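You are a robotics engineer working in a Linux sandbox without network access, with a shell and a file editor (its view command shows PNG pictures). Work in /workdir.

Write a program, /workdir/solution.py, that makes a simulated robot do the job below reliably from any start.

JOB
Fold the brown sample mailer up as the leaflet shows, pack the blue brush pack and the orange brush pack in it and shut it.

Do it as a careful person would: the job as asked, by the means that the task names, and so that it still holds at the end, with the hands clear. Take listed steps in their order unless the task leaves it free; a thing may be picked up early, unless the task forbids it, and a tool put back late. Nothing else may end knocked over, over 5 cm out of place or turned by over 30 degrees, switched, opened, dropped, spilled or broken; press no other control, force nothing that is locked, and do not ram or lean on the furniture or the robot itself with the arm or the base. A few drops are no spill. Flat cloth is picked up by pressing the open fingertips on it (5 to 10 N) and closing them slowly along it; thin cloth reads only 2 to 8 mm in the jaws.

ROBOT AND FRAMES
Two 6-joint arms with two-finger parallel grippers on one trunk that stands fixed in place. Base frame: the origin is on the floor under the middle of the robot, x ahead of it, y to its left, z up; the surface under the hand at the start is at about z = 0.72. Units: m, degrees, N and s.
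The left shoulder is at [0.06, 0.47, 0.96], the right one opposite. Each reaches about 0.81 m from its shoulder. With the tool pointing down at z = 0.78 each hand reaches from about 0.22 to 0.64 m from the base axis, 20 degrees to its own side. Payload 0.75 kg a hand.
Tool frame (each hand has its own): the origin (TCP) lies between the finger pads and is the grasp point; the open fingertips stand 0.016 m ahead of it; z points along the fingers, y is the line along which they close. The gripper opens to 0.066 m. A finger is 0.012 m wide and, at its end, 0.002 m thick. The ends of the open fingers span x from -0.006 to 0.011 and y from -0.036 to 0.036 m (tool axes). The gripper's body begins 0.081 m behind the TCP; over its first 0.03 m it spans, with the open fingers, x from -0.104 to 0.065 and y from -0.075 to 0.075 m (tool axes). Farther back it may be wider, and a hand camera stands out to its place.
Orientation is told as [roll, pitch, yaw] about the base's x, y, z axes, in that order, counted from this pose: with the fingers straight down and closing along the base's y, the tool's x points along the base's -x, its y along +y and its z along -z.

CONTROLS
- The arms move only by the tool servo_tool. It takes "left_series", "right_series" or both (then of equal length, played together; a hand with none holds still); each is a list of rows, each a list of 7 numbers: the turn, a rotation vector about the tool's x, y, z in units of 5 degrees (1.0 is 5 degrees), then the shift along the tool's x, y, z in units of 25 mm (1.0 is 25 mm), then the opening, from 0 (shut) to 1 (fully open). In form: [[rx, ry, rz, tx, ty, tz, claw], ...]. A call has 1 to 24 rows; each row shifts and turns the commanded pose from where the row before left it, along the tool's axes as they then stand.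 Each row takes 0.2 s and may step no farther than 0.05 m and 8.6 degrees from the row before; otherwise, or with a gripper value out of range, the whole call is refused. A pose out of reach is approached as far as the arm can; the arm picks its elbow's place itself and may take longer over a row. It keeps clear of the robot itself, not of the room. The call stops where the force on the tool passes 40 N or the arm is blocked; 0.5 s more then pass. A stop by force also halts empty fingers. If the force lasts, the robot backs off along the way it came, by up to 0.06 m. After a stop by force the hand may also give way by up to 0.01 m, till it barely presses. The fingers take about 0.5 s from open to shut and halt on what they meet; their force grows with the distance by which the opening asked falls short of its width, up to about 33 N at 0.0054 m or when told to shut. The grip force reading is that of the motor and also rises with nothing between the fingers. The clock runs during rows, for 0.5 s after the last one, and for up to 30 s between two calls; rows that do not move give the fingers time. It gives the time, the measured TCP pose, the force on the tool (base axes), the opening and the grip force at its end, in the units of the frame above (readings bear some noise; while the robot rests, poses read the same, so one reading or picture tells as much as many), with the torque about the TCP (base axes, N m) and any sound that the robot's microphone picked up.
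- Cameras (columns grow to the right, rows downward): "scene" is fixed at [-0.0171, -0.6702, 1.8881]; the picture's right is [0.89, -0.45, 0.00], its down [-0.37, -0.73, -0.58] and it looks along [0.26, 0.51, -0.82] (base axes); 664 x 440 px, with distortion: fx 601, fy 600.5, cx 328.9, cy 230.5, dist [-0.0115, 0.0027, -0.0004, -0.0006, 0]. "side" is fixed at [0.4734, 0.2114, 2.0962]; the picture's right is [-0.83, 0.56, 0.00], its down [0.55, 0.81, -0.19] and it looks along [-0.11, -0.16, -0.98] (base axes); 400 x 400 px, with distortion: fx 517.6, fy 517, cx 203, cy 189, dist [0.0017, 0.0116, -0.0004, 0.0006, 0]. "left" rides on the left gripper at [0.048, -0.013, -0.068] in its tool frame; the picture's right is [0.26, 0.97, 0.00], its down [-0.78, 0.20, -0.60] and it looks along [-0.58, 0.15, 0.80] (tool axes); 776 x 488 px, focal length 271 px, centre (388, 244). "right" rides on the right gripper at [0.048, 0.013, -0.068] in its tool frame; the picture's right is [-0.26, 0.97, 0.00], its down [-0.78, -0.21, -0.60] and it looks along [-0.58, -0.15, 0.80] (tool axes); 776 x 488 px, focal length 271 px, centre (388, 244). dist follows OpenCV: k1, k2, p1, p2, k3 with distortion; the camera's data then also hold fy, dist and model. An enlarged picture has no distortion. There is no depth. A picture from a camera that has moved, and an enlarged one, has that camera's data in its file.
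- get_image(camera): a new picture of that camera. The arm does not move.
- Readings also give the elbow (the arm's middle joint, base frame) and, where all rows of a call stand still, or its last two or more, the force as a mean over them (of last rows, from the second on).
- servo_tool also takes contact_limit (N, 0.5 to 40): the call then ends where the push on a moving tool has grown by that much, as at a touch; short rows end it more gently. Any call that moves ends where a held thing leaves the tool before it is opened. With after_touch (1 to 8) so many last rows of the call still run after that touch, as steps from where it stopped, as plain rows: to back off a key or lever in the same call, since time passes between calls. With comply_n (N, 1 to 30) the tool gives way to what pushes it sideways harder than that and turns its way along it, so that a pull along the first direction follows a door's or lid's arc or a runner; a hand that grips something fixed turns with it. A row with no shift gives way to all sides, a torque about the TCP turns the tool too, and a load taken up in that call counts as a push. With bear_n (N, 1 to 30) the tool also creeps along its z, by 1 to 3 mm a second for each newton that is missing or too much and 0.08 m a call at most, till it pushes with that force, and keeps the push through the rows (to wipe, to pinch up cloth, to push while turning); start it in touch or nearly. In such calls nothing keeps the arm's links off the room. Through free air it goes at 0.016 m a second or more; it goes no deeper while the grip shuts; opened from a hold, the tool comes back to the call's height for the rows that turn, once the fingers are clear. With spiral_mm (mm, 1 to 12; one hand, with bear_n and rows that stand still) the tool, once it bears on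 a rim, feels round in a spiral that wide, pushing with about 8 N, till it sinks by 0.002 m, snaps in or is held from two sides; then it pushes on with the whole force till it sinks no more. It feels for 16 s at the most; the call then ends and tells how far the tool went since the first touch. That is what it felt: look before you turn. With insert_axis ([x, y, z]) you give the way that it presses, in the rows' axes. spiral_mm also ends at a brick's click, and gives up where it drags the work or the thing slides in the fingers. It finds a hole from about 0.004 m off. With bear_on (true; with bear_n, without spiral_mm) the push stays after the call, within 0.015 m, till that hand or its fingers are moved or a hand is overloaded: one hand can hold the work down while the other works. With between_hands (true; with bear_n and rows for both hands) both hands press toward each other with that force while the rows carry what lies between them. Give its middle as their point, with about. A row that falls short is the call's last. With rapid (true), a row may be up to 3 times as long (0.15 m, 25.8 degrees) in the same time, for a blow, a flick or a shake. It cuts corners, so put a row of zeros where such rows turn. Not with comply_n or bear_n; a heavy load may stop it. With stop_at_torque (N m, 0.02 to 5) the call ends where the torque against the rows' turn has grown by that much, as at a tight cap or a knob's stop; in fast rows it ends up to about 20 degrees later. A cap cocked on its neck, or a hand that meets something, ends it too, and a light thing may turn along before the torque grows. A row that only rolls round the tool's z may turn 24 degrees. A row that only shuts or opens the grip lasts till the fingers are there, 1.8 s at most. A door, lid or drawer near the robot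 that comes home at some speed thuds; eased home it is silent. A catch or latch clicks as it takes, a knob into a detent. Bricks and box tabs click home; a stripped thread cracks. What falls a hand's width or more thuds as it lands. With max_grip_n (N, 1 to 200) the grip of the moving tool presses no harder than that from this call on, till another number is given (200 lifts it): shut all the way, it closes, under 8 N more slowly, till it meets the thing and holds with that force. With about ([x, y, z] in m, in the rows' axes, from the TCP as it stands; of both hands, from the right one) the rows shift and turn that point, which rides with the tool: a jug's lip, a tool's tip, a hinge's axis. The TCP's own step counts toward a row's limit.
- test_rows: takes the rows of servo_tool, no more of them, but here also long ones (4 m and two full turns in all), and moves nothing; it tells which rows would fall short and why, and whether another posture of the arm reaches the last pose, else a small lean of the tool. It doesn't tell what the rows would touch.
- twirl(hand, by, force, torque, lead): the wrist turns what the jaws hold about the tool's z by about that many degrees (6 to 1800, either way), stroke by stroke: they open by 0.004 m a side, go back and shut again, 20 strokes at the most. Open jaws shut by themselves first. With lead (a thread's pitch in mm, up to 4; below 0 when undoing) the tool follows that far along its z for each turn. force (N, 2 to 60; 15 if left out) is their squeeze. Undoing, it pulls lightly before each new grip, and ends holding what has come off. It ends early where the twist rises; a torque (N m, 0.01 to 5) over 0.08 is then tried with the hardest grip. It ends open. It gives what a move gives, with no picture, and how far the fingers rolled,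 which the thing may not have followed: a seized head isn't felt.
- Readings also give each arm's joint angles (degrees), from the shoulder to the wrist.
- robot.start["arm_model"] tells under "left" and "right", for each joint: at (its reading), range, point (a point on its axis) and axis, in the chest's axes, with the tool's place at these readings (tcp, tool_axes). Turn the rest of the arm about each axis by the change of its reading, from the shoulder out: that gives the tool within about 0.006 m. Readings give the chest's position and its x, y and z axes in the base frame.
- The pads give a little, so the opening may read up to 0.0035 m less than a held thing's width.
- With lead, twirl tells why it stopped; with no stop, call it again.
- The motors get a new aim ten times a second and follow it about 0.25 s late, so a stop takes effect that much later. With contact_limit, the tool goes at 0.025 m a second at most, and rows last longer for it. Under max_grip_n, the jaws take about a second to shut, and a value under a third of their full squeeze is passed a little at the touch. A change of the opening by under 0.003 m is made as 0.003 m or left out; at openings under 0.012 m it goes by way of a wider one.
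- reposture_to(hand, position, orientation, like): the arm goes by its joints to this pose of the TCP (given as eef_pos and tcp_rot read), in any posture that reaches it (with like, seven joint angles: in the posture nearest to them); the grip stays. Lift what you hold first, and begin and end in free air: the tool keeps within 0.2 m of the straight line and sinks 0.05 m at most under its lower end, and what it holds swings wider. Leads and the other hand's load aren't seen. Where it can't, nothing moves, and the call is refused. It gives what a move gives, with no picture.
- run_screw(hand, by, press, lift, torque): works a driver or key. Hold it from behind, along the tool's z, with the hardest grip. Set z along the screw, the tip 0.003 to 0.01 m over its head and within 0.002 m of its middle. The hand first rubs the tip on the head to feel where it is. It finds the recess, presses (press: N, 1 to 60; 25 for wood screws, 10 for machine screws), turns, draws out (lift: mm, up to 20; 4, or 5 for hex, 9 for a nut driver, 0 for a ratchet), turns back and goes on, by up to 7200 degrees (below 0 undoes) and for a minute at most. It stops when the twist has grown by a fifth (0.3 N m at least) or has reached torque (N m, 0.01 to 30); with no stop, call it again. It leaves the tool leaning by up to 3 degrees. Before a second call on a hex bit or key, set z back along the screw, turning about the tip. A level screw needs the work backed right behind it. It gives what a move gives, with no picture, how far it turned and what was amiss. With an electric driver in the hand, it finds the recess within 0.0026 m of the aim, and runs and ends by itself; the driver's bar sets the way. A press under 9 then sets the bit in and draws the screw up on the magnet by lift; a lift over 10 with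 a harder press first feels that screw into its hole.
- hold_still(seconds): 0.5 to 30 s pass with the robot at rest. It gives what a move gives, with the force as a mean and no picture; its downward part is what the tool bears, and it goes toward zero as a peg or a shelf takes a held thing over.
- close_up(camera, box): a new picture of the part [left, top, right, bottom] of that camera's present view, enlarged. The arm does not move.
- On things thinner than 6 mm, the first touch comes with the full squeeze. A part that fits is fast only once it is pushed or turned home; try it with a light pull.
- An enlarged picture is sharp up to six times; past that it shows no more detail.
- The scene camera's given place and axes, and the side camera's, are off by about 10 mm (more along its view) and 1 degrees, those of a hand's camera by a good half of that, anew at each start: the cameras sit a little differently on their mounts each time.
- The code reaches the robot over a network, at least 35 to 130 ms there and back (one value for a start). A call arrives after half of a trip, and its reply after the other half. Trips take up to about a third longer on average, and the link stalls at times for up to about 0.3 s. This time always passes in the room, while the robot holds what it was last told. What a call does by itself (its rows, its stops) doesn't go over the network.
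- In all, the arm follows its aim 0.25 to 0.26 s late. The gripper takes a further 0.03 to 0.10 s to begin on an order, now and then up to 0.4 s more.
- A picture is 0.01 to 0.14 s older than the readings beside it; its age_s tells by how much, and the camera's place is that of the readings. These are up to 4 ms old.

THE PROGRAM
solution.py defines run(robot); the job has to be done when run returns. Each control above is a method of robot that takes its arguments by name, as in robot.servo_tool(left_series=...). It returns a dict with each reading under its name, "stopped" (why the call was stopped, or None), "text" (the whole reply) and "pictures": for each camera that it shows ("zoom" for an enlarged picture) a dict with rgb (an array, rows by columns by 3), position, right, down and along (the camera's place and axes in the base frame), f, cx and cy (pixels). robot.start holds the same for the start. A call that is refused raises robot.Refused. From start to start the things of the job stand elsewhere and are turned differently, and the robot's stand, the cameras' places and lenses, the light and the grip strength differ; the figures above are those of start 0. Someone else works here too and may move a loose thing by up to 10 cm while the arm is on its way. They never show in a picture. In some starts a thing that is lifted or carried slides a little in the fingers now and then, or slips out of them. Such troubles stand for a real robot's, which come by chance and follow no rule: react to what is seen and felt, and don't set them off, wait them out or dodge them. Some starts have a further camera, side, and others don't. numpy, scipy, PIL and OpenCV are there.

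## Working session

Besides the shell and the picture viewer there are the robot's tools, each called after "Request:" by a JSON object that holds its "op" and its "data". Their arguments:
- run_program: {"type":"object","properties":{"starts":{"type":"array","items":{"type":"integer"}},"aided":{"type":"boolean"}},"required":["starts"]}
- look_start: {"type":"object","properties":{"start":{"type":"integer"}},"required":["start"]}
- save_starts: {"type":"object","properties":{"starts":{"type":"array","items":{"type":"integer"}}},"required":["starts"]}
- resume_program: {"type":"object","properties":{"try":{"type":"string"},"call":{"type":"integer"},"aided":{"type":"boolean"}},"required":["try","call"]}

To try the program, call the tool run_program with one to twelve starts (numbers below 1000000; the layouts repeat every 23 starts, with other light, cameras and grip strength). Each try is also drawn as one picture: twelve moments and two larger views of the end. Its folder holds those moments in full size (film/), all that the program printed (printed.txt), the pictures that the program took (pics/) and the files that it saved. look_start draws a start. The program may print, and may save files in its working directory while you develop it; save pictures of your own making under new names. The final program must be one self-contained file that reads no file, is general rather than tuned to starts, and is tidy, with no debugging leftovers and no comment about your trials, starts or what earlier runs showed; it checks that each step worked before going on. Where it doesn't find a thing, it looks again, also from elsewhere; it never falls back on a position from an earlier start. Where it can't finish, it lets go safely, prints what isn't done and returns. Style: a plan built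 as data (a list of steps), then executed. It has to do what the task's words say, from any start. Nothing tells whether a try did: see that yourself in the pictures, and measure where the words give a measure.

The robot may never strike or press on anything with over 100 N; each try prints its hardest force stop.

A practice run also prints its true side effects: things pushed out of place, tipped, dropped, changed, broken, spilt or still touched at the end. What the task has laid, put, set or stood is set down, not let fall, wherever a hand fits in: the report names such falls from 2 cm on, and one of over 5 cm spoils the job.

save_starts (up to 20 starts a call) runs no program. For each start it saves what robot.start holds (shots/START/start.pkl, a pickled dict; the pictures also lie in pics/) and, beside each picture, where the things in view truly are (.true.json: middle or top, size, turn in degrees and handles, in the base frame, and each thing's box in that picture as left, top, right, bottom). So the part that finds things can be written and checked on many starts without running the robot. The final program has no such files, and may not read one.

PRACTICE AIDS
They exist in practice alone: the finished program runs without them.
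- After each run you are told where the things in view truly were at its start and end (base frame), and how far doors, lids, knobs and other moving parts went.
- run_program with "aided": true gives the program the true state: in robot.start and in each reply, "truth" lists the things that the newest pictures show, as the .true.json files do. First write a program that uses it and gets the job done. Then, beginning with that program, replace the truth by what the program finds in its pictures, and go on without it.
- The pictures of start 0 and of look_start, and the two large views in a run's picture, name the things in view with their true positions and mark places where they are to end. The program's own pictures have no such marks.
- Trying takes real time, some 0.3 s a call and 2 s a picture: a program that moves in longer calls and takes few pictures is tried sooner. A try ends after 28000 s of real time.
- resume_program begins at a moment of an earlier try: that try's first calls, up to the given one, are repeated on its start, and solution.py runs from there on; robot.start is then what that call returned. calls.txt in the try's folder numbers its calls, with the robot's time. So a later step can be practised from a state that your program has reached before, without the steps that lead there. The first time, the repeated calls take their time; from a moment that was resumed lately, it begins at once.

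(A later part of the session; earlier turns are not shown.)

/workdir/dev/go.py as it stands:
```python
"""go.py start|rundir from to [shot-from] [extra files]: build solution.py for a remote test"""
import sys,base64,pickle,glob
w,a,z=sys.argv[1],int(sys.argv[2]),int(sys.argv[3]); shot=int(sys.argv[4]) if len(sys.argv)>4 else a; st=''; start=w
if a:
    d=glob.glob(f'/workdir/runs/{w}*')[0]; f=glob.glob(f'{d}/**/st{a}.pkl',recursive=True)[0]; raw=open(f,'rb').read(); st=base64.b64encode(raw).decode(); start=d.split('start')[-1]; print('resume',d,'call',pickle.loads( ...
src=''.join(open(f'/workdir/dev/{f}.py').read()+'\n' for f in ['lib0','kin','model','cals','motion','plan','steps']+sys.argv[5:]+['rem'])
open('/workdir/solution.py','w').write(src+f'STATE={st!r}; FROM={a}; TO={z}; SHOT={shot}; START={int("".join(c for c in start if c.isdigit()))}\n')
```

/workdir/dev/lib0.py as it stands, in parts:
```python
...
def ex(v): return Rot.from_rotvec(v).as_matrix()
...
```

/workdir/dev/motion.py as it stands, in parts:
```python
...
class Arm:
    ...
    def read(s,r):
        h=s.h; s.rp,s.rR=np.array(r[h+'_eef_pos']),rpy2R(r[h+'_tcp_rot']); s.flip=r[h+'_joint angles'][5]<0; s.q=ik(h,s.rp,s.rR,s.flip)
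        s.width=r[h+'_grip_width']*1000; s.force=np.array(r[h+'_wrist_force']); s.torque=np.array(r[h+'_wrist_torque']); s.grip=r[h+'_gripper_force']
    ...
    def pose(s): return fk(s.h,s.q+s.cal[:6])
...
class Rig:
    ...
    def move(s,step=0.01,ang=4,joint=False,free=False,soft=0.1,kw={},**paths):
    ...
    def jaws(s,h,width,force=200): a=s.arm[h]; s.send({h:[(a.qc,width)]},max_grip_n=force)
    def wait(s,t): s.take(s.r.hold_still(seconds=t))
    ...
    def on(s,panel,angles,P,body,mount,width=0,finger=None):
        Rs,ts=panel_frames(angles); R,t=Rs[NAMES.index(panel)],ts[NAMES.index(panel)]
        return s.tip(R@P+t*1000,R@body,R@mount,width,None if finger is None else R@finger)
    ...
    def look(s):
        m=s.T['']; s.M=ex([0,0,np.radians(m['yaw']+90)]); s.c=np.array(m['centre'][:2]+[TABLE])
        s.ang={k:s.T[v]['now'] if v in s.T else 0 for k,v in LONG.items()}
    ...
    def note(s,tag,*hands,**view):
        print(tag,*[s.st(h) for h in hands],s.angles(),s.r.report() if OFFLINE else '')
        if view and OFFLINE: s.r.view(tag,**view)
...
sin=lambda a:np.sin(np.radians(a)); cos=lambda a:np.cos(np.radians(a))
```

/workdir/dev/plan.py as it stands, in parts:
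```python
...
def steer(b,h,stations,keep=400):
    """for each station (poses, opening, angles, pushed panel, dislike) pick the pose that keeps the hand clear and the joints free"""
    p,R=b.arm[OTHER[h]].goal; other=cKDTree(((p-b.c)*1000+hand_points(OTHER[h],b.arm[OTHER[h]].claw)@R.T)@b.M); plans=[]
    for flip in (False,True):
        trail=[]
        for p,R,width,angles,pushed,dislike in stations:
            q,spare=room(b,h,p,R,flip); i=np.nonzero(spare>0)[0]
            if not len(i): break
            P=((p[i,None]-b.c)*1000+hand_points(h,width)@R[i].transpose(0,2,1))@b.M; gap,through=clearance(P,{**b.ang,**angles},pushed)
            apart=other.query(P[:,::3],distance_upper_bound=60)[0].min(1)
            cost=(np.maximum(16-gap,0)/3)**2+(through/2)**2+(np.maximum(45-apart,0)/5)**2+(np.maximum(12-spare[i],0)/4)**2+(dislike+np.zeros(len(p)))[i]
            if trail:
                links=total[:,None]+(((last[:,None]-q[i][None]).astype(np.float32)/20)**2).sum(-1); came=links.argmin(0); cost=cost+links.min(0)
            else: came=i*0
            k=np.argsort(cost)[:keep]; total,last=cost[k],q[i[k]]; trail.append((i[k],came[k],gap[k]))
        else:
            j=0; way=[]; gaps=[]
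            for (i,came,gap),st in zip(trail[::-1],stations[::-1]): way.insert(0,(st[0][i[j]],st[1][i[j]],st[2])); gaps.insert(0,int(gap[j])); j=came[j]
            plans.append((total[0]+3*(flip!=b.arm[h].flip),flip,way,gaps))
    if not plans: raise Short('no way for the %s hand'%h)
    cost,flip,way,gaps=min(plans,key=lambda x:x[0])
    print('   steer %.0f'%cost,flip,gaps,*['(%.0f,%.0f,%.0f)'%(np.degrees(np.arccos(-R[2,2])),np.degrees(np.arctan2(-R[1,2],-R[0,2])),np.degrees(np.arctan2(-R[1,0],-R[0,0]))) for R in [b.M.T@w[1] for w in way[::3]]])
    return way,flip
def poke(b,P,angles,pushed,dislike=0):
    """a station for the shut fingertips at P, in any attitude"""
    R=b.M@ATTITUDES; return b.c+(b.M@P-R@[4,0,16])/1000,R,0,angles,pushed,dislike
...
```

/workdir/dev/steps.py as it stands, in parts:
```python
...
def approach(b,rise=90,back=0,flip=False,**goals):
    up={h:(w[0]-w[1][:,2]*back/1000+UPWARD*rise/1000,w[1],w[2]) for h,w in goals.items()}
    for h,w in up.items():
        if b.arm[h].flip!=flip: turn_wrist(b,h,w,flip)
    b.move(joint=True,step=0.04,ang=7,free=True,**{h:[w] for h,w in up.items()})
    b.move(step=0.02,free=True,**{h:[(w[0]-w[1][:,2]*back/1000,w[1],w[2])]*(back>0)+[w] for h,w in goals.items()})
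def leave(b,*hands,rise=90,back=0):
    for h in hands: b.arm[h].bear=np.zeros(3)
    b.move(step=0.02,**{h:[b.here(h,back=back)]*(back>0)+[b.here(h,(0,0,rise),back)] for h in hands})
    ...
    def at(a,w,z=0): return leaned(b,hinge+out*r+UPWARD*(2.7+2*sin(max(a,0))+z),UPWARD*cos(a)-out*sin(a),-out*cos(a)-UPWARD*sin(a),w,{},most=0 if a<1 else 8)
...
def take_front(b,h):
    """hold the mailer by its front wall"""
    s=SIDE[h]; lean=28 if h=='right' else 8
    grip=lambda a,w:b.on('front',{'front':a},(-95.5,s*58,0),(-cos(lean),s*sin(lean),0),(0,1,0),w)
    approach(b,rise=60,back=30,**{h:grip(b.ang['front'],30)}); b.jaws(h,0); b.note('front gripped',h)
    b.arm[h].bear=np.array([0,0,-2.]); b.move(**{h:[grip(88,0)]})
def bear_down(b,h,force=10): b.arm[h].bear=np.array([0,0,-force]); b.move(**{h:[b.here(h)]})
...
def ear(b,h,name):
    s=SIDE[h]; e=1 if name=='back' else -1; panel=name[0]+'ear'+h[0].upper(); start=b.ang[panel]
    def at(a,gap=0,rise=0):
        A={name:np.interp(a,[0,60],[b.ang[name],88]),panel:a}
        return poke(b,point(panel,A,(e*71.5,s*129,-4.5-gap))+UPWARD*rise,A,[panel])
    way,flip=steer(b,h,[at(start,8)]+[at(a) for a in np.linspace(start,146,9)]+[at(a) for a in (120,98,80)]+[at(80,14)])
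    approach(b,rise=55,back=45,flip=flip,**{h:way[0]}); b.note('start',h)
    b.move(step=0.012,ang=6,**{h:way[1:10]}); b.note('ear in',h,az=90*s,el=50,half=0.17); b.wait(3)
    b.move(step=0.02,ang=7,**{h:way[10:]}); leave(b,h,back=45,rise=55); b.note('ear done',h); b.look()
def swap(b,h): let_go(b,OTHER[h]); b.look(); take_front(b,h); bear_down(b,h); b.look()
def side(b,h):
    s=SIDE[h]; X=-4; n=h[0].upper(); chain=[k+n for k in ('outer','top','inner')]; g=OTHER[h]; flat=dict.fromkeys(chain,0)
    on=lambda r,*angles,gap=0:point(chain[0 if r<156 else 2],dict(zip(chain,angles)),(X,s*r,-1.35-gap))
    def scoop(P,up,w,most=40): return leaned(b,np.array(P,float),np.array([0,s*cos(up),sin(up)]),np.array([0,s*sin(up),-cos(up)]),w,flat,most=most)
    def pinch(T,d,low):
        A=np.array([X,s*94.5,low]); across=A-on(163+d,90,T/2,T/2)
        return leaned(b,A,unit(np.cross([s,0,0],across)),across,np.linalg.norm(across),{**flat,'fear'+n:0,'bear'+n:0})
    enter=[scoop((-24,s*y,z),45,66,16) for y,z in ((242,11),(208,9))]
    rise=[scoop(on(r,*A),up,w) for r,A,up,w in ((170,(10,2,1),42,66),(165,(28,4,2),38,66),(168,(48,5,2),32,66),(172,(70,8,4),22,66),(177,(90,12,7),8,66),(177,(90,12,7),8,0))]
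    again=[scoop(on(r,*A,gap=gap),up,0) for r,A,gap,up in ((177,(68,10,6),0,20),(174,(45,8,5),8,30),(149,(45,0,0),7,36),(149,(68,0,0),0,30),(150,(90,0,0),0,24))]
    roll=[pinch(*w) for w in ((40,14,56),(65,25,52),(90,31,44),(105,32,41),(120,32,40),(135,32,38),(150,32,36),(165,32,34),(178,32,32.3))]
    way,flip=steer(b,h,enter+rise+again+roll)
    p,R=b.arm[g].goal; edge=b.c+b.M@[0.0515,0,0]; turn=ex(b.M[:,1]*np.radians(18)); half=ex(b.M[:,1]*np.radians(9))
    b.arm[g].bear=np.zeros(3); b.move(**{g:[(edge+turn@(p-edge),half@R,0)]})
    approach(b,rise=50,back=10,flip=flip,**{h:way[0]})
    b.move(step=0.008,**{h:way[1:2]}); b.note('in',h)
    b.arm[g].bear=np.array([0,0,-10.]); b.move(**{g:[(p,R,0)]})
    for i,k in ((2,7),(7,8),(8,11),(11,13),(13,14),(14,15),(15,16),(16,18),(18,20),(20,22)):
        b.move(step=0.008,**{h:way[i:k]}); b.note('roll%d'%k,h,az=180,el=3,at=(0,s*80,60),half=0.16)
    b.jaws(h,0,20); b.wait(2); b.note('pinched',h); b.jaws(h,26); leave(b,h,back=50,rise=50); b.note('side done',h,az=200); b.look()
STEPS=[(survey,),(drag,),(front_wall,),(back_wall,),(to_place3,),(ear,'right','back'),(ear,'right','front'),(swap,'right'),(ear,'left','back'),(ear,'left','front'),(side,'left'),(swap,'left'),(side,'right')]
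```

```bash
cd /workdir/dev; python3 - <<'E'
s=open('steps.py').read()
s=s.replace("s=SIDE[h]; X=-4; n=","s=SIDE[h]; X=6; n=")
s=s.replace("def scoop(P,up,w,most=40)","def scoop(P,up,w,most=32)").replace("{**flat,'fear'+n:0,'bear'+n:0})","{**flat,'fear'+n:0,'bear'+n:0},most=32)")
s=s.replace("""(172,(70,8,4),22,66),(177,(90,12,7),8,66),(177,(90,12,7),8,0))]
    again=[scoop(on(r,*A,gap=gap),up,0) for r,A,gap,up in ((177,(68,10,6),0,20),(174,(45,8,5),8,30),(149,(45,0,0),7,36),(149,(68,0,0),0,30),(150,(90,0,0),0,24))]""",
"""(172,(70,8,4),28,66),(176,(88,12,7),26,66))]
    again=[scoop((X,s*y,z),up,w) for y,z,up,w in ((150,68,26,66),(205,62,30,66),(195,50,36,0),(146,34,38,0))]+[scoop(on(150,a,0,0),up,0) for a,up in ((50,36),(70,30),(92,24))]""")
s=s.replace("for i,k in ((2,7),(7,8),(8,11),(11,13),(13,14),(14,15),(15,16),(16,18),(18,20),(20,22)):","for i,k in ((2,7),(7,9),(9,11),(11,14),(14,15),(15,17),(17,19),(19,21),(21,23)):")
s=s.replace("""    s=SIDE[h]; lean=28 if h=='right' else 8
    grip=lambda a,w:b.on('front',{'front':a},(-95.5,s*58,0),(-cos(lean),s*sin(lean),0),(0,1,0),w)
    approach(b,rise=60,back=30,**{h:grip(b.ang['front'],30)}); b.jaws(h,0); b.note('front gripped',h)
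    b.arm[h].bear=np.array([0,0,-2.]); b.move(**{h:[grip(88,0)]})""",
"""    s=SIDE[h]; leans=[(t,m) for t in range(4,45,8) for m in (s,-s)]
    def grip(a,w):
        ws=[b.on('front',{'front':a},(-95.5,s*58,0),(-cos(t),s*sin(t),0),(0,m,0),w) for t,m in leans]
        return np.array([x[0] for x in ws]),np.array([x[1] for x in ws]),w,{'front':0},(),np.array([((t-24)/10)**2+4*(m!=s) for t,m in leans])
    way,flip=steer(b,h,[grip(b.ang['front'],30),grip(88,0),grip(98,0)])
    approach(b,rise=60,back=30,flip=flip,**{h:way[0]}); b.jaws(h,0); b.note('front gripped',h)
    b.arm[h].bear=np.array([0,0,-2.]); b.move(**{h:way[1:2]})""")
open('steps.py','w').write(s)
E
time python3 drv.py 12 4 13 | cut -c1-230
```

```text
== 4 to_place3 t=170 calls=73
   steer 12 True [49, 39, 16] (29,104,86)
front gripped l[-56  57  45] F[ 0 -1  0] w3  |m [ 1 -1] 0 t0 L.tipp>front:44 L.tipm>front:37
carried to [0.34 0.12 0.  ] l[-53  58  45] F[0 0 0] w3 front=87 outerR=1 |m [0 2] 0 t1 L.tipp>front:45 L.tipm>front:54
== 5 ear right back t=188 calls=82
   steer 46 False [16, 17, 17, 18, 18, 18, 18, 12, 7, 1, 10, 15, 18, 18] (48,-94,-151) (48,-94,-167) (48,-94,-167) (56,-86,-167) (48,-94,-167)
start r[  66 -129   20] F[0 0 0] w0 outerR=0 |m [0 0] -0 t0 L.tipp>front:34 L.tipm>front:34
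ear in r[ 27 -62  23] F[-2 -4  4] w0 front=89 back=79 bearR=139 |m [1 2] 1 t0 L.tipp>front:35 L.tipm>front:34 R.tipm>bearR:4 R.tipp>bearR:2 R.rail>innerR:4
ear done r[  15 -148  108] F[0 0 0] w0 back=84 bearR=82 |m [1 1] 0 t0 L.tipp>front:35 L.tipm>front:34 R.tipp>bearR:2 R.tipm>bearR:3 R.rail>innerR:8
== 6 ear right front t=217 calls=91
   steer 11 True [14, 14, 15, 15, 15, 23, 14, 15, 15, 14, 14, 12, 19, 32] (56,-72,156) (56,-72,156) (40,-90,180) (48,-78,-176) (40,-90,180)
start r[ -64 -130   20] F[ 0 -1  0] w0 fearR=4 |m [0 0] -0 t0 L.tipp>front:33 L.tipm>front:34 R.tipm>fearR:2
ear in r[-22 -64  20] F[ 1 -4  0] w0 fearR=138 |m [0 0] -0 t0 L.tipp>front:36 L.tipm>front:35 R.tipm>fearR:4 R.tipp>fearR:1
ear done r[ -17 -144  112] F[0 0 0] w0 fearR=81 |m [-1  0] -0 t0 L.tipp>front:35 L.tipm>front:34 R.tipp>fearR:0 R.tipm>fearR:3 R.finm>bearR:5
== 7 swap right t=242 calls=100
   steer 5 True [19, 23, 15] (29,-104,-86)
front gripped r[-57 -58  45] F[0 0 0] w3 front=83 |m [0 0] -0 t0 L.tipp>front:0 R.tipp>front:33 R.tipm>front:33
== 8 ear left back t=259 calls=108
   steer 28 True [17, 17, 18, 16, 19, 23, 15, 13, 10, 3, 13, 14, 23, 22] (48,94,151) (40,108,-176) (48,110,-160) (48,110,-160) (40,108,-176)
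start l[ 58 131  21] F[0 0 0] w0 front=88 |m [0 0] 0 t0 R.tipp>front:33 R.tipm>front:33
ear in l[27 64 20] F[-1  4  1] w0 bearL=133 |m [ 3 -2] -1 t0 R.tipp>front:37 R.tipm>front:35 L.tipp>bearL:4
ear done l[  8 143 112] F[0 0 0] w0 bearL=77 |m [ 4 -3] -1 t0 R.tipp>front:36 R.tipm>front:36 L.tipp>bearL:4
== 9 ear left front t=276 calls=114
   steer 9 True [18, 26, 27, 19, 18, 20, 14, 14, 15, 13, 14, 13, 16, 28] (48,47,110) (40,72,127) (40,90,164) (48,78,176) (40,90,180)
start l[-64 129  21] F[0 0 0] w0 fearL=-19 |m [-1  1] 0 t0 R.tipp>front:34 R.tipm>front:35 L.tipp>fearL:1
ear in l[-27  60  22] F[0 0 0] w0 fearL=-9 |m [-1  1] 0 t0 R.tipp>front:34 R.tipm>front:33 L.tipp>fearL:1
ear done l[-17 144 112] F[0 0 0] w0  |m [-2  1] 0 t0 R.tipp>front:33 R.tipm>front:33
== 10 side left t=295 calls=121
   steer 61 True [18, 16, 20, 27, 35, 43, 29, 45, 62, 36, 24, 30, 29, 21, 21, 19, 18, 11, 12, 12, 13, 10, 7] (45,90,-0) (52,90,-0) (64,90,-0) (54,100,6) (60,99,7) (52,121,18) (37,151,12) (32,177,1)
in l[-24 185  32] F[0 0 0] w66 back=82 fearL=-7 outerL=6 topL=3 innerL=2 fearR=76 outerR=-1 |m [12 -7] 0 t10 R.tipp>front:48 R.tipm>front:46 R.finp>fearR:13 L.tipp>innerL:0
roll7 l[  7  78 114] F[0 2 1] w66 back=80 fearL=-41 bearL=86 outerL=75 topL=27 innerL=18 fearR=81 outerR=0 |m [-5 -8] 0 t0 R.tipp>front:56 R.tipm>front:50 L.tipp>innerL:5 L.finp>innerL:1
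roll9 l[  6 188  91] F[0 0 0] w66 back=84 fearL=-25 bearL=77 outerL=37 topL=14 innerL=9 |m [-5 -8] 0 t0 R.tipp>front:34 R.tipm>front:35 L.tipp>innerL:4
roll11 l[  6 146  34] F[0 0 0] w0  |m [-5 -8] 0 t0 R.tipp>front:33 R.tipm>front:33
roll14 l[ 8 94 58] F[1 2 0] w0 back=80 fearL=-47 bearL=87 outerL=83 |m [-5 -8] 0 t0 R.tipp>front:35 R.tipm>front:35 L.tipm>topL:1 L.tipm>outerL:3
roll15 l[ 7 90 69] F[0 2 0] w29 back=83 fearL=-54 bearL=89 outerL=87 topL=23 innerL=13 outerR=2 |m [-3 -7] -0 t1 R.tipp>front:34 R.tipm>front:37 L.tipm>outerL:2 L.tipm>topL:7 L.tipm>innerL:2
roll17 l[ 7 76 59] F[0 1 2] w45 outerL=85 topL=54 innerL=40 outerR=-0 |m [-5 -9] 0 t0 R.tipp>front:49 R.tipm>front:42 L.tipm>innerL:5
roll19 l[ 8 75 50] F[0 0 3] w38 fearL=-52 outerL=83 topL=68 innerL=55 |m [-5 -9] 0 t0 R.tipp>front:33 R.tipm>front:33 L.tipm>innerL:2
roll21 l[ 7 78 41] F[ 0 -2  2] w25 back=84 fearL=-54 outerL=87 topL=77 innerL=75 |m [-6 -8] 1 t0 R.tipp>front:37 R.tipm>front:40 L.tipp>outerL:1 L.tipm>innerL:4
roll23 l[ 6 84 35] F[ 0 -5  3] w11 outerL=89 topL=90 innerL=88 |m [-7 -7] 1 t0 R.tipp>front:39 R.tipm>front:59 L.tipp>outerL:2 L.tipm>innerL:8
  ! click
pinched l[ 7 85 35] F[ 0 -3  8] w9 fearL=-55 topL=93 outerR=-1 |m [-7 -6] 0 t0 R.tipp>front:36 R.tipm>front:35 L.tipp>outerL:21 L.tipm>innerL:25
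side done l[-21  90 125] F[0 0 0] w26 front=87 topL=90 innerL=90 outerR=-0 |m [-7 -6] 1 t0 R.tipp>front:33 R.tipm>front:33 L.tipp>outerL:12 L.tipm>innerL:15
== 11 swap left t=342 calls=140
   steer 16 False [16, 14, 12] (14,121,88)
front gripped l[-57  55  45] F[0 0 0] w3 front=81 fearL=-52 |m [ 0 -3] -0 t1 R.tipm>front:0 L.tipp>front:40 L.tipm>front:43
== 12 side right t=366 calls=150
   steer 99 False [18, 16, 20, 27, 35, 43, 29, 44, 63, 39, 27, 31, 28, 22, 21, 11, 10, 15, 20, 13, 13, 10, 7] (45,-90,-0) (52,-90,-0) (64,-90,-0) (54,-90,-0) (60,-90,-0) (48,-90,-0) (31,-142,-9) (32,-177,-1)
in r[ -24 -185   32] F[0 0 0] w66 front=79 lid=3 fearL=-51 |m [14 -1] 0 t18 L.tipp>front:43 L.tipm>front:52
roll7 r[  7 -79 112] F[ 0 -1  0] w66 front=89 lid=5 fearL=-55 fearR=88 bearR=88 outerR=83 topR=17 innerR=11 |m [-1  3] 0 t0 L.tipp>front:35 L.tipm>front:35 R.finm>innerR:1 R.tipm>innerR:2
roll9 r[   6 -188   91] F[0 0 0] w66 fearR=84 bearR=82 outerR=42 topR=8 innerR=6 |m [-2  3] 0 t0 L.tipp>front:33 L.tipm>front:33 R.tipm>innerR:2
roll11 r[   6 -146   34] F[0 0 0] w0  |m [-2  3] 0 t0 L.tipp>front:33 L.tipm>front:33
roll14 r[  7 -94  57] F[ 0 -2  0] w0 fearR=89 bearR=89 outerR=88 |m [-1  3] 0 t0 L.tipp>front:34 L.tipm>front:33 R.tipp>topR:1 R.tipp>innerR:0 R.tipp>outerR:2
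roll15 r[  7 -90  68] F[ 0 -1  0] w29 outerR=89 topR=19 innerR=12 |m [-1  3] 0 t0 L.tipp>front:35 L.tipm>front:36 R.tipp>outerR:5 R.tipp>topR:7 R.tipp>innerR:2
roll17 r[  7 -76  60] F[ 0 -1  2] w45 outerR=90 topR=48 innerR=36 |m [-1  3] 0 t0 L.tipp>front:33 L.tipm>front:33 R.tipp>innerR:4
roll19 r[  7 -75  51] F[0 0 3] w38 topR=64 innerR=52 |m [-1  3] 0 t0 L.tipp>front:33 L.tipm>front:33 R.tipp>innerR:2 R.tipm>outerR:1
roll21 r[  8 -79  44] F[ 0 -1  5] w25 topR=79 innerR=66 |m [-1  3] 1 t0 L.tipp>front:35 L.tipm>front:34 R.tipm>outerR:7 R.tipp>innerR:3
roll23 r[  6 -87  36] F[1 3 3] w11 outerR=89 topR=92 innerR=86 |m [-1  3] 0 t0 L.tipp>front:33 L.tipm>front:34 R.tipm>outerR:7 R.tipp>innerR:8
  ! click
pinched r[  5 -89  36] F[0 3 6] w9 topR=93 innerR=88 |m [-2  2] 0 t0 L.tipp>front:34 L.tipm>front:35 R.tipm>outerR:21 R.tipp>innerR:23
side done r[-21 -90 125] F[0 0 0] w26 topR=90 innerR=90 |m [-2  2] 0 t0 L.tipp>front:33 L.tipm>front:33 R.tipm>outerR:11 R.tipp>innerR:15
real	0m59.658s
user	0m59.008s
sys	0m0.678s
```

View /workdir/pics/m.png

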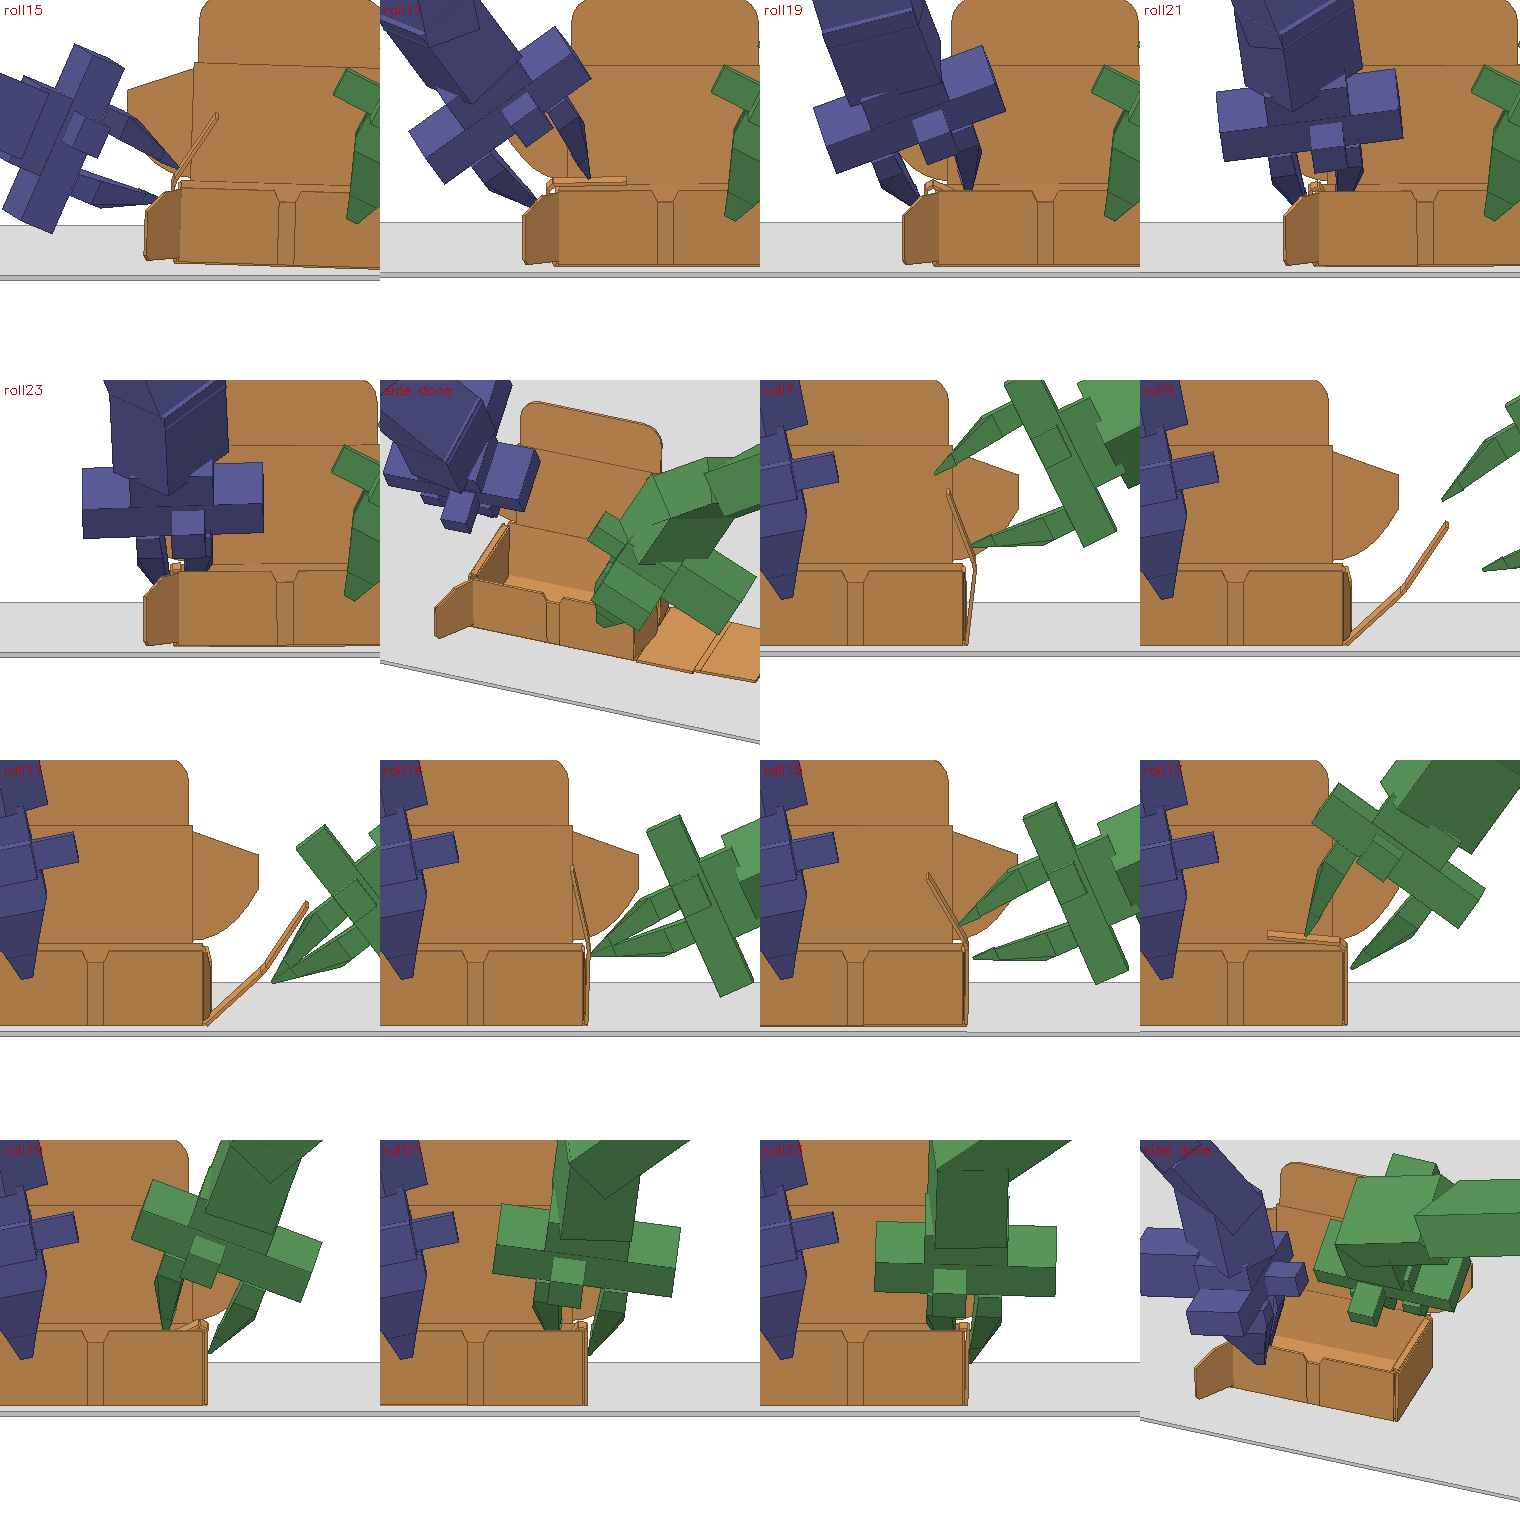

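```bash
cd /workdir/dev; python3 - <<'E'
s=open('steps.py').read()
s=s.replace("""    way,flip=steer(b,h,[at(start,8)]+[at(a) for a in np.linspace(start,146,9)]+[at(a) for a in (120,98,80)]+[at(80,14)])
    approach(b,rise=55,back=45,flip=flip,**{h:way[0]}); b.note('start',h)
    b.move(step=0.012,ang=6,**{h:way[1:10]}); b.note('ear in',h,az=90*s,el=50,half=0.17); b.wait(3)
    b.move(step=0.02,ang=7,**{h:way[10:]}); leave(b,h,back=45,rise=55); b.note('ear done',h); b.look()""",
"""    way,flip=steer(b,h,[poke(b,np.array([e*80,s*158,48]),{},[panel]),at(start,12,4)]+[at(a) for a in np.linspace(start,144,9)]+[at(a) for a in (120,98,80)]+[at(80,14,4),poke(b,np.array([e*15,s*140,55]),{panel:80},[panel])])
    approach(b,rise=60,flip=flip,**{h:way[0]}); b.note('start',h)
    b.move(step=0.012,ang=6,**{h:way[1:11]}); b.note('ear in',h,az=90*s,el=50,half=0.17); b.wait(3)
    b.move(step=0.02,ang=7,**{h:way[11:]}); leave(b,h,rise=55); b.note('ear done',h); b.look()""")
s=s.replace("(e*71.5,s*129,-4.5-gap)","(e*74,s*129,-4.5-gap)")
open('steps.py','w').write(s)
s=open('plan.py').read()
s=s.replace("+(through/2)**2+","+(through/2)**2+(np.maximum(14-P[:,24:,2].min(1),0)/1.2)**2+")
open('plan.py','w').write(s)
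E
time python3 drv.py 12 5 13 | grep -v ^roll | cut -c1-230; grep -n "213\.\|212\." ../runs/038_start12/calls.txt
```

```text
== 5 ear right back t=189 calls=83
   steer 45 False [43, 20, 19, 18, 19, 19, 20, 17, 12, 8, 0, 9, 12, 20, 21, 39] (48,-94,-151) (48,-94,-167) (48,-94,-167) (48,-94,179) (48,-94,179) (48,-94,-167)
start r[  80 -158   48] F[0 0 0] w0 outerR=0 |m [0 0] -0 t0 L.tipp>front:34 L.tipm>front:34
ear in r[ 27 -63  24] F[-1 -4  2] w0 front=89 back=85 bearR=140 |m [1 2] 1 t0 L.tipp>front:35 L.tipm>front:35 R.tipm>bearR:4
ear done r[  15 -140  111] F[0 0 0] w0 back=84 bearR=82 |m [1 1] 0 t0 L.tipp>front:35 L.tipm>front:35 R.tipm>bearR:4
== 6 ear right front t=216 calls=92
   steer 11 True [25, 21, 17, 17, 18, 15, 24, 15, 15, 14, 13, 13, 14, 20, 32, 51] (64,-67,162) (56,-72,156) (40,-90,180) (40,-90,180) (40,-90,180) (40,-90,180)
start r[ -80 -158   48] F[0 0 0] w0  |m [0 0] -0 t0 L.tipp>front:35 L.tipm>front:34
ear in r[-21 -65  22] F[ 1 -4  0] w0 fearR=136 |m [0 0] -0 t0 L.tipp>front:35 L.tipm>front:35 R.tipm>fearR:4 R.tipp>fearR:1
ear done r[ -15 -140  110] F[0 0 0] w0 fearR=79 |m [-1  0] -0 t0 L.tipp>front:34 L.tipm>front:33 R.tipp>fearR:0 R.tipm>fearR:3 R.finm>bearR:4
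== 7 swap right t=242 calls=101
   steer 5 True [21, 24, 15] (29,-104,-86)
front gripped r[-57 -58  45] F[0 0 0] w3 front=83 |m [0 0] -0 t0 L.tipp>front:0 R.tipp>front:33 R.tipm>front:33
== 8 ear left back t=259 calls=109
   steer 26 True [41, 19, 19, 19, 15, 18, 22, 16, 14, 11, 3, 13, 15, 22, 21, 37] (48,94,151) (48,94,167) (40,108,-176) (48,110,-160) (48,110,-160) (40,108,-176)
start l[ 80 158  48] F[0 0 0] w0 front=88 |m [0 0] 0 t0 R.tipp>front:33 R.tipm>front:34
ear in l[26 65 23] F[-1  4  1] w0 back=85 bearL=130 |m [ 4 -3] -1 t0 R.tipp>front:35 R.tipm>front:36 L.tipp>bearL:4
ear done l[ 15 140 110] F[0 0 0] w0 back=84 bearL=76 |m [ 4 -3] -1 t0 R.tipp>front:36 R.tipm>front:36 L.tipp>bearL:3
== 9 ear left front t=277 calls=116
   steer 9 True [41, 21, 17, 26, 23, 23, 21, 14, 14, 15, 12, 13, 15, 17, 28, 51] (56,72,-156) (48,78,-151) (40,90,180) (40,90,180) (40,90,180) (40,90,180)
start l[-80 158  48] F[0 0 0] w0  |m [-1  0] 0 t0 R.tipp>front:35 R.tipm>front:36
ear in l[-23  65  23] F[1 4 0] w0 fearL=139 |m [-1  0] 0 t0 R.tipp>front:34 R.tipm>front:35 L.tipp>fearL:4 L.tipm>fearL:1
ear done l[-15 140 110] F[0 0 0] w0 fearL=81 |m [-1  1] 0 t0 R.tipp>front:34 R.tipm>front:35 L.tipp>fearL:6 L.tipm>fearL:1
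== 10 side left t=294 calls=123
   steer 61 True [18, 16, 20, 27, 35, 43, 29, 45, 62, 36, 24, 30, 29, 21, 21, 19, 18, 11, 12, 12, 13, 10, 7] (45,90,-0) (52,90,-0) (64,90,-0) (54,100,6) (60,99,7) (52,121,18) (37,151,12) (32,177,1)
in l[-24 185  32] F[0 0 0] w66 back=82 lid=4 outerL=7 topL=3 innerL=2 fearR=75 outerR=-1 |m [12 -7] 0 t10 R.tipp>front:54 R.tipm>front:46 R.finp>fearR:15 L.tipp>innerL:2
  ! click
pinched l[ 7 84 36] F[-1 -6  6] w9 topL=93 innerL=88 outerR=-1 |m [-6 -7] 0 t0 R.tipp>front:35 R.tipm>front:37 L.tipp>outerL:22 L.tipm>innerL:26
side done l[-21  90 125] F[0 0 0] w26 topL=90 innerL=90 |m [-7 -7] 0 t0 R.tipp>front:33 R.tipm>front:33 L.tipp>outerL:11 L.tipm>innerL:13
== 11 swap left t=341 calls=142
   steer 14 False [15, 14, 12] (13,114,89)
front gripped l[-55  56  45] F[0 0 0] w2 front=84 |m [ 0 -3] -0 t0 L.tipp>front:47 L.tipm>front:43
== 12 side right t=365 calls=152
   steer 97 False [18, 16, 20, 27, 35, 43, 29, 45, 63, 39, 27, 31, 28, 22, 21, 11, 10, 15, 20, 13, 13, 10, 7] (45,-90,-0) (52,-90,-0) (64,-90,-0) (54,-90,-0) (60,-90,-0) (48,-90,-0) (31,-142,-9) (32,-177,-1)
in r[ -24 -185   32] F[0 0 0] w66 front=82 lid=3 topL=89 innerL=91 outerR=2 topR=1 |m [15  2] 0 t15 L.tipp>front:43 L.tipm>front:47 R.tipm>innerR:1
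  ! click
pinched r[  5 -88  36] F[-1 -2  8] w9 topR=93 innerR=88 |m [-2  3] 0 t0 L.tipp>front:33 L.tipm>front:34 R.tipm>outerR:22 R.tipp>innerR:25
side done r[-21 -90 125] F[0 0 0] w26 topR=90 innerR=90 |m [-2  3] 0 t0 L.tipp>front:33 L.tipm>front:33 R.tipm>outerR:13 R.tipp>innerR:13
89:89 213.0 s servo_tool
90:90 213.1 s close_up
real	1m0.037s
user	0m59.346s
sys	0m0.697s
```

```bash
cd /workdir/dev; cat > x2.py <<'E'
def side(b,h):
    g=OTHER[h]; b.note('a',g,az=180,el=3,half=.2); b.note('a',g,az=-90,el=3,half=.15)
    p,R=b.arm[g].goal; edge=b.c+b.M@[0.0515,0,0]; turn=ex(b.M[:,1]*np.radians(18)); half=ex(b.M[:,1]*np.radians(9))
    b.arm[g].bear=np.zeros(3); b.move(**{g:[(edge+turn@(p-edge),half@R,0)]}); b.note('b',g,az=180,el=3,half=.25); b.note('b',g,az=-90,el=3,half=.15); print(b.arm[g].pose[0]-b.arm[g].goal[0])
    raise RuntimeError
STEPS[10]=(side,'left')
E
X=x2 python3 drv.py 12 10 11
```

```text
== 10 side left t=294 calls=124
a r[-53 -58  45] F[-1  0  9] w3  |m [0 0] 0 t0 R.tipp>front:33 R.tipm>front:33
a r[-53 -58  45] F[-1  0  9] w3  |m [0 0] 0 t0 
b r[-34 -57  76] F[0 0 0] w2 front=83 back=81 lid=3 outerL=3 outerR=-1 |m [10 -2] 0 t14 R.tipp>front:42 R.tipm>front:40
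b r[-34 -57  76] F[0 0 0] w2  |m [10 -2] 0 t14 
[-0.0002 -0.0003 -0.    ]
Traceback (most recent call last):
  File "/workdir/dev/drv.py", line 17, in <module>
    print('==',i,STEPS[i][0].__name__,*STEPS[i][1:],'t=%.0f calls=%d'%(r.d.time,r.calls)); STEPS[i][0](b,*STEPS[i][1:])
                                                                                           ~~~~~~~~~~~^^^^^^^^^^^^^^^^^
  File "x", line 5, in side
    if os.environ.get('X'): exec(compile(open('/workdir/dev/'+os.environ['X']+'.py').read(),'x','exec'))
        ~~~~~~~~~~~~~^^^^^
RuntimeError

fail l[-13 139 110] F[0 0 0] w0 r[-34 -57  76] F[0 0 0] w2  |m [10 -2] 0 t14 
```

View /workdir/pics/m.png

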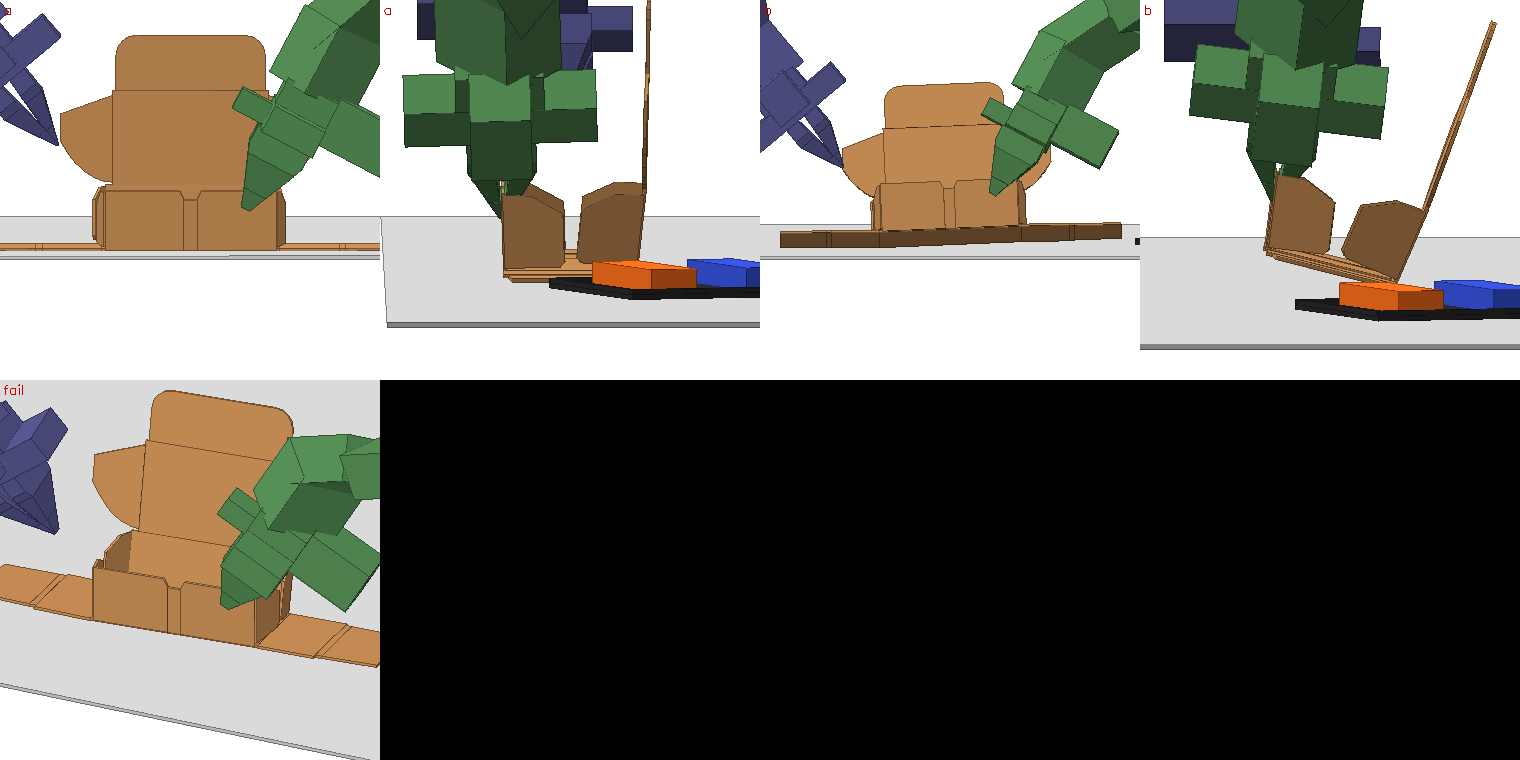

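```bash
cd /workdir/dev; sed -i 's/half=ex(b.M\[:,1\]\*np.radians(9))/half=turn/' steps.py; python3 drv.py 12 10 13 | grep -E "^(in|side|pinch)" | cut -c1-200; python3 go.py 038 4 13 9
```

```text
in l[-24 185  32] F[0 0 0] w66 front=90 back=81 lid=3 outerL=3 topL=1 innerL=1 fearR=75 outerR=-1 |m [ 3 -4] 0 t16 R.tipp>front:50 R.tipm>front:46 R.finp>fearR:15 L.tipp>innerL:1
resume /workdir/runs/038_start12 call 90
```

```bash
cd /workdir/dev; python3 drv.py 12 10 13 | cut -c1-250
```

```text
== 10 side left t=294 calls=124
   steer 61 True [18, 16, 20, 27, 35, 43, 29, 45, 62, 36, 24, 30, 29, 21, 21, 19, 18, 11, 12, 12, 13, 10, 7] (45,90,-0) (52,90,-0) (64,90,-0) (54,100,6) (60,99,7) (52,121,18) (37,151,12) (32,177,1)
in l[-24 185  32] F[0 0 0] w66 front=90 back=81 lid=3 outerL=3 topL=1 innerL=1 fearR=75 outerR=-1 |m [ 3 -4] 0 t16 R.tipp>front:50 R.tipm>front:46 R.finp>fearR:15 L.tipp>innerL:1
roll7 l[  7  78 113] F[0 1 0] w66 front=88 back=79 lid=4 fearL=88 bearL=87 outerL=80 topL=19 innerL=13 fearR=79 outerR=0 |m [-5 -6] 0 t0 R.tipp>front:42 R.tipm>front:39 L.tipp>innerL:2 L.finp>innerL:1
roll9 l[  6 188  91] F[0 0 0] w66 back=83 fearL=83 bearL=77 outerL=40 topL=9 innerL=6 |m [-5 -6] 0 t0 R.tipp>front:35 R.tipm>front:35 L.tipp>innerL:2
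roll11 l[  6 146  34] F[0 0 0] w0  |m [-5 -6] 0 t0 R.tipp>front:33 R.tipm>front:33
roll14 l[ 7 94 58] F[0 2 0] w0 back=79 fearL=89 bearL=88 outerL=85 |m [-4 -6] 0 t0 R.tipp>front:36 R.tipm>front:36 L.finm>innerL:0 L.tipm>topL:1 L.tipm>innerL:0 L.tipm>outerL:3
roll15 l[ 7 92 66] F[-1  5 -3] w28 front=92 back=81 fearL=90 bearL=90 outerL=91 topL=12 outerR=4 |m [-1 -5] -1 t5 R.tipp>front:33 R.tipm>front:36 L.tipm>outerL:2 L.tipm>topL:7
roll17 l[17 97 55] F[ 6 25  7] w44 bearL=93 outerR=0 |m [  3 -17] -4 t2 R.tipp>front:36 R.tipm>front:37 L.tipm>topL:28
  ! stopped: force
Traceback (most recent call last):
  File "/workdir/dev/drv.py", line 17, in <module>
    print('==',i,STEPS[i][0].__name__,*STEPS[i][1:],'t=%.0f calls=%d'%(r.d.time,r.calls)); STEPS[i][0](b,*STEPS[i][1:])
                                                                                           ~~~~~~~~~~~^^^^^^^^^^^^^^^^^
  File "steps", line 171, in side
  File "motion", line 83, in move
  File "motion", line 66, in send
Short: force

fail l[23 96 56] F[-2  6  6] w41 r[-52 -67  40] F[-1 -8 10] w4 front=90 bearL=90 topL=14 |m [  4 -18] -5 t0 R.tipp>front:34 R.tipm>front:35 L.tipm>topL:37 L.tipm>innerL:5
```

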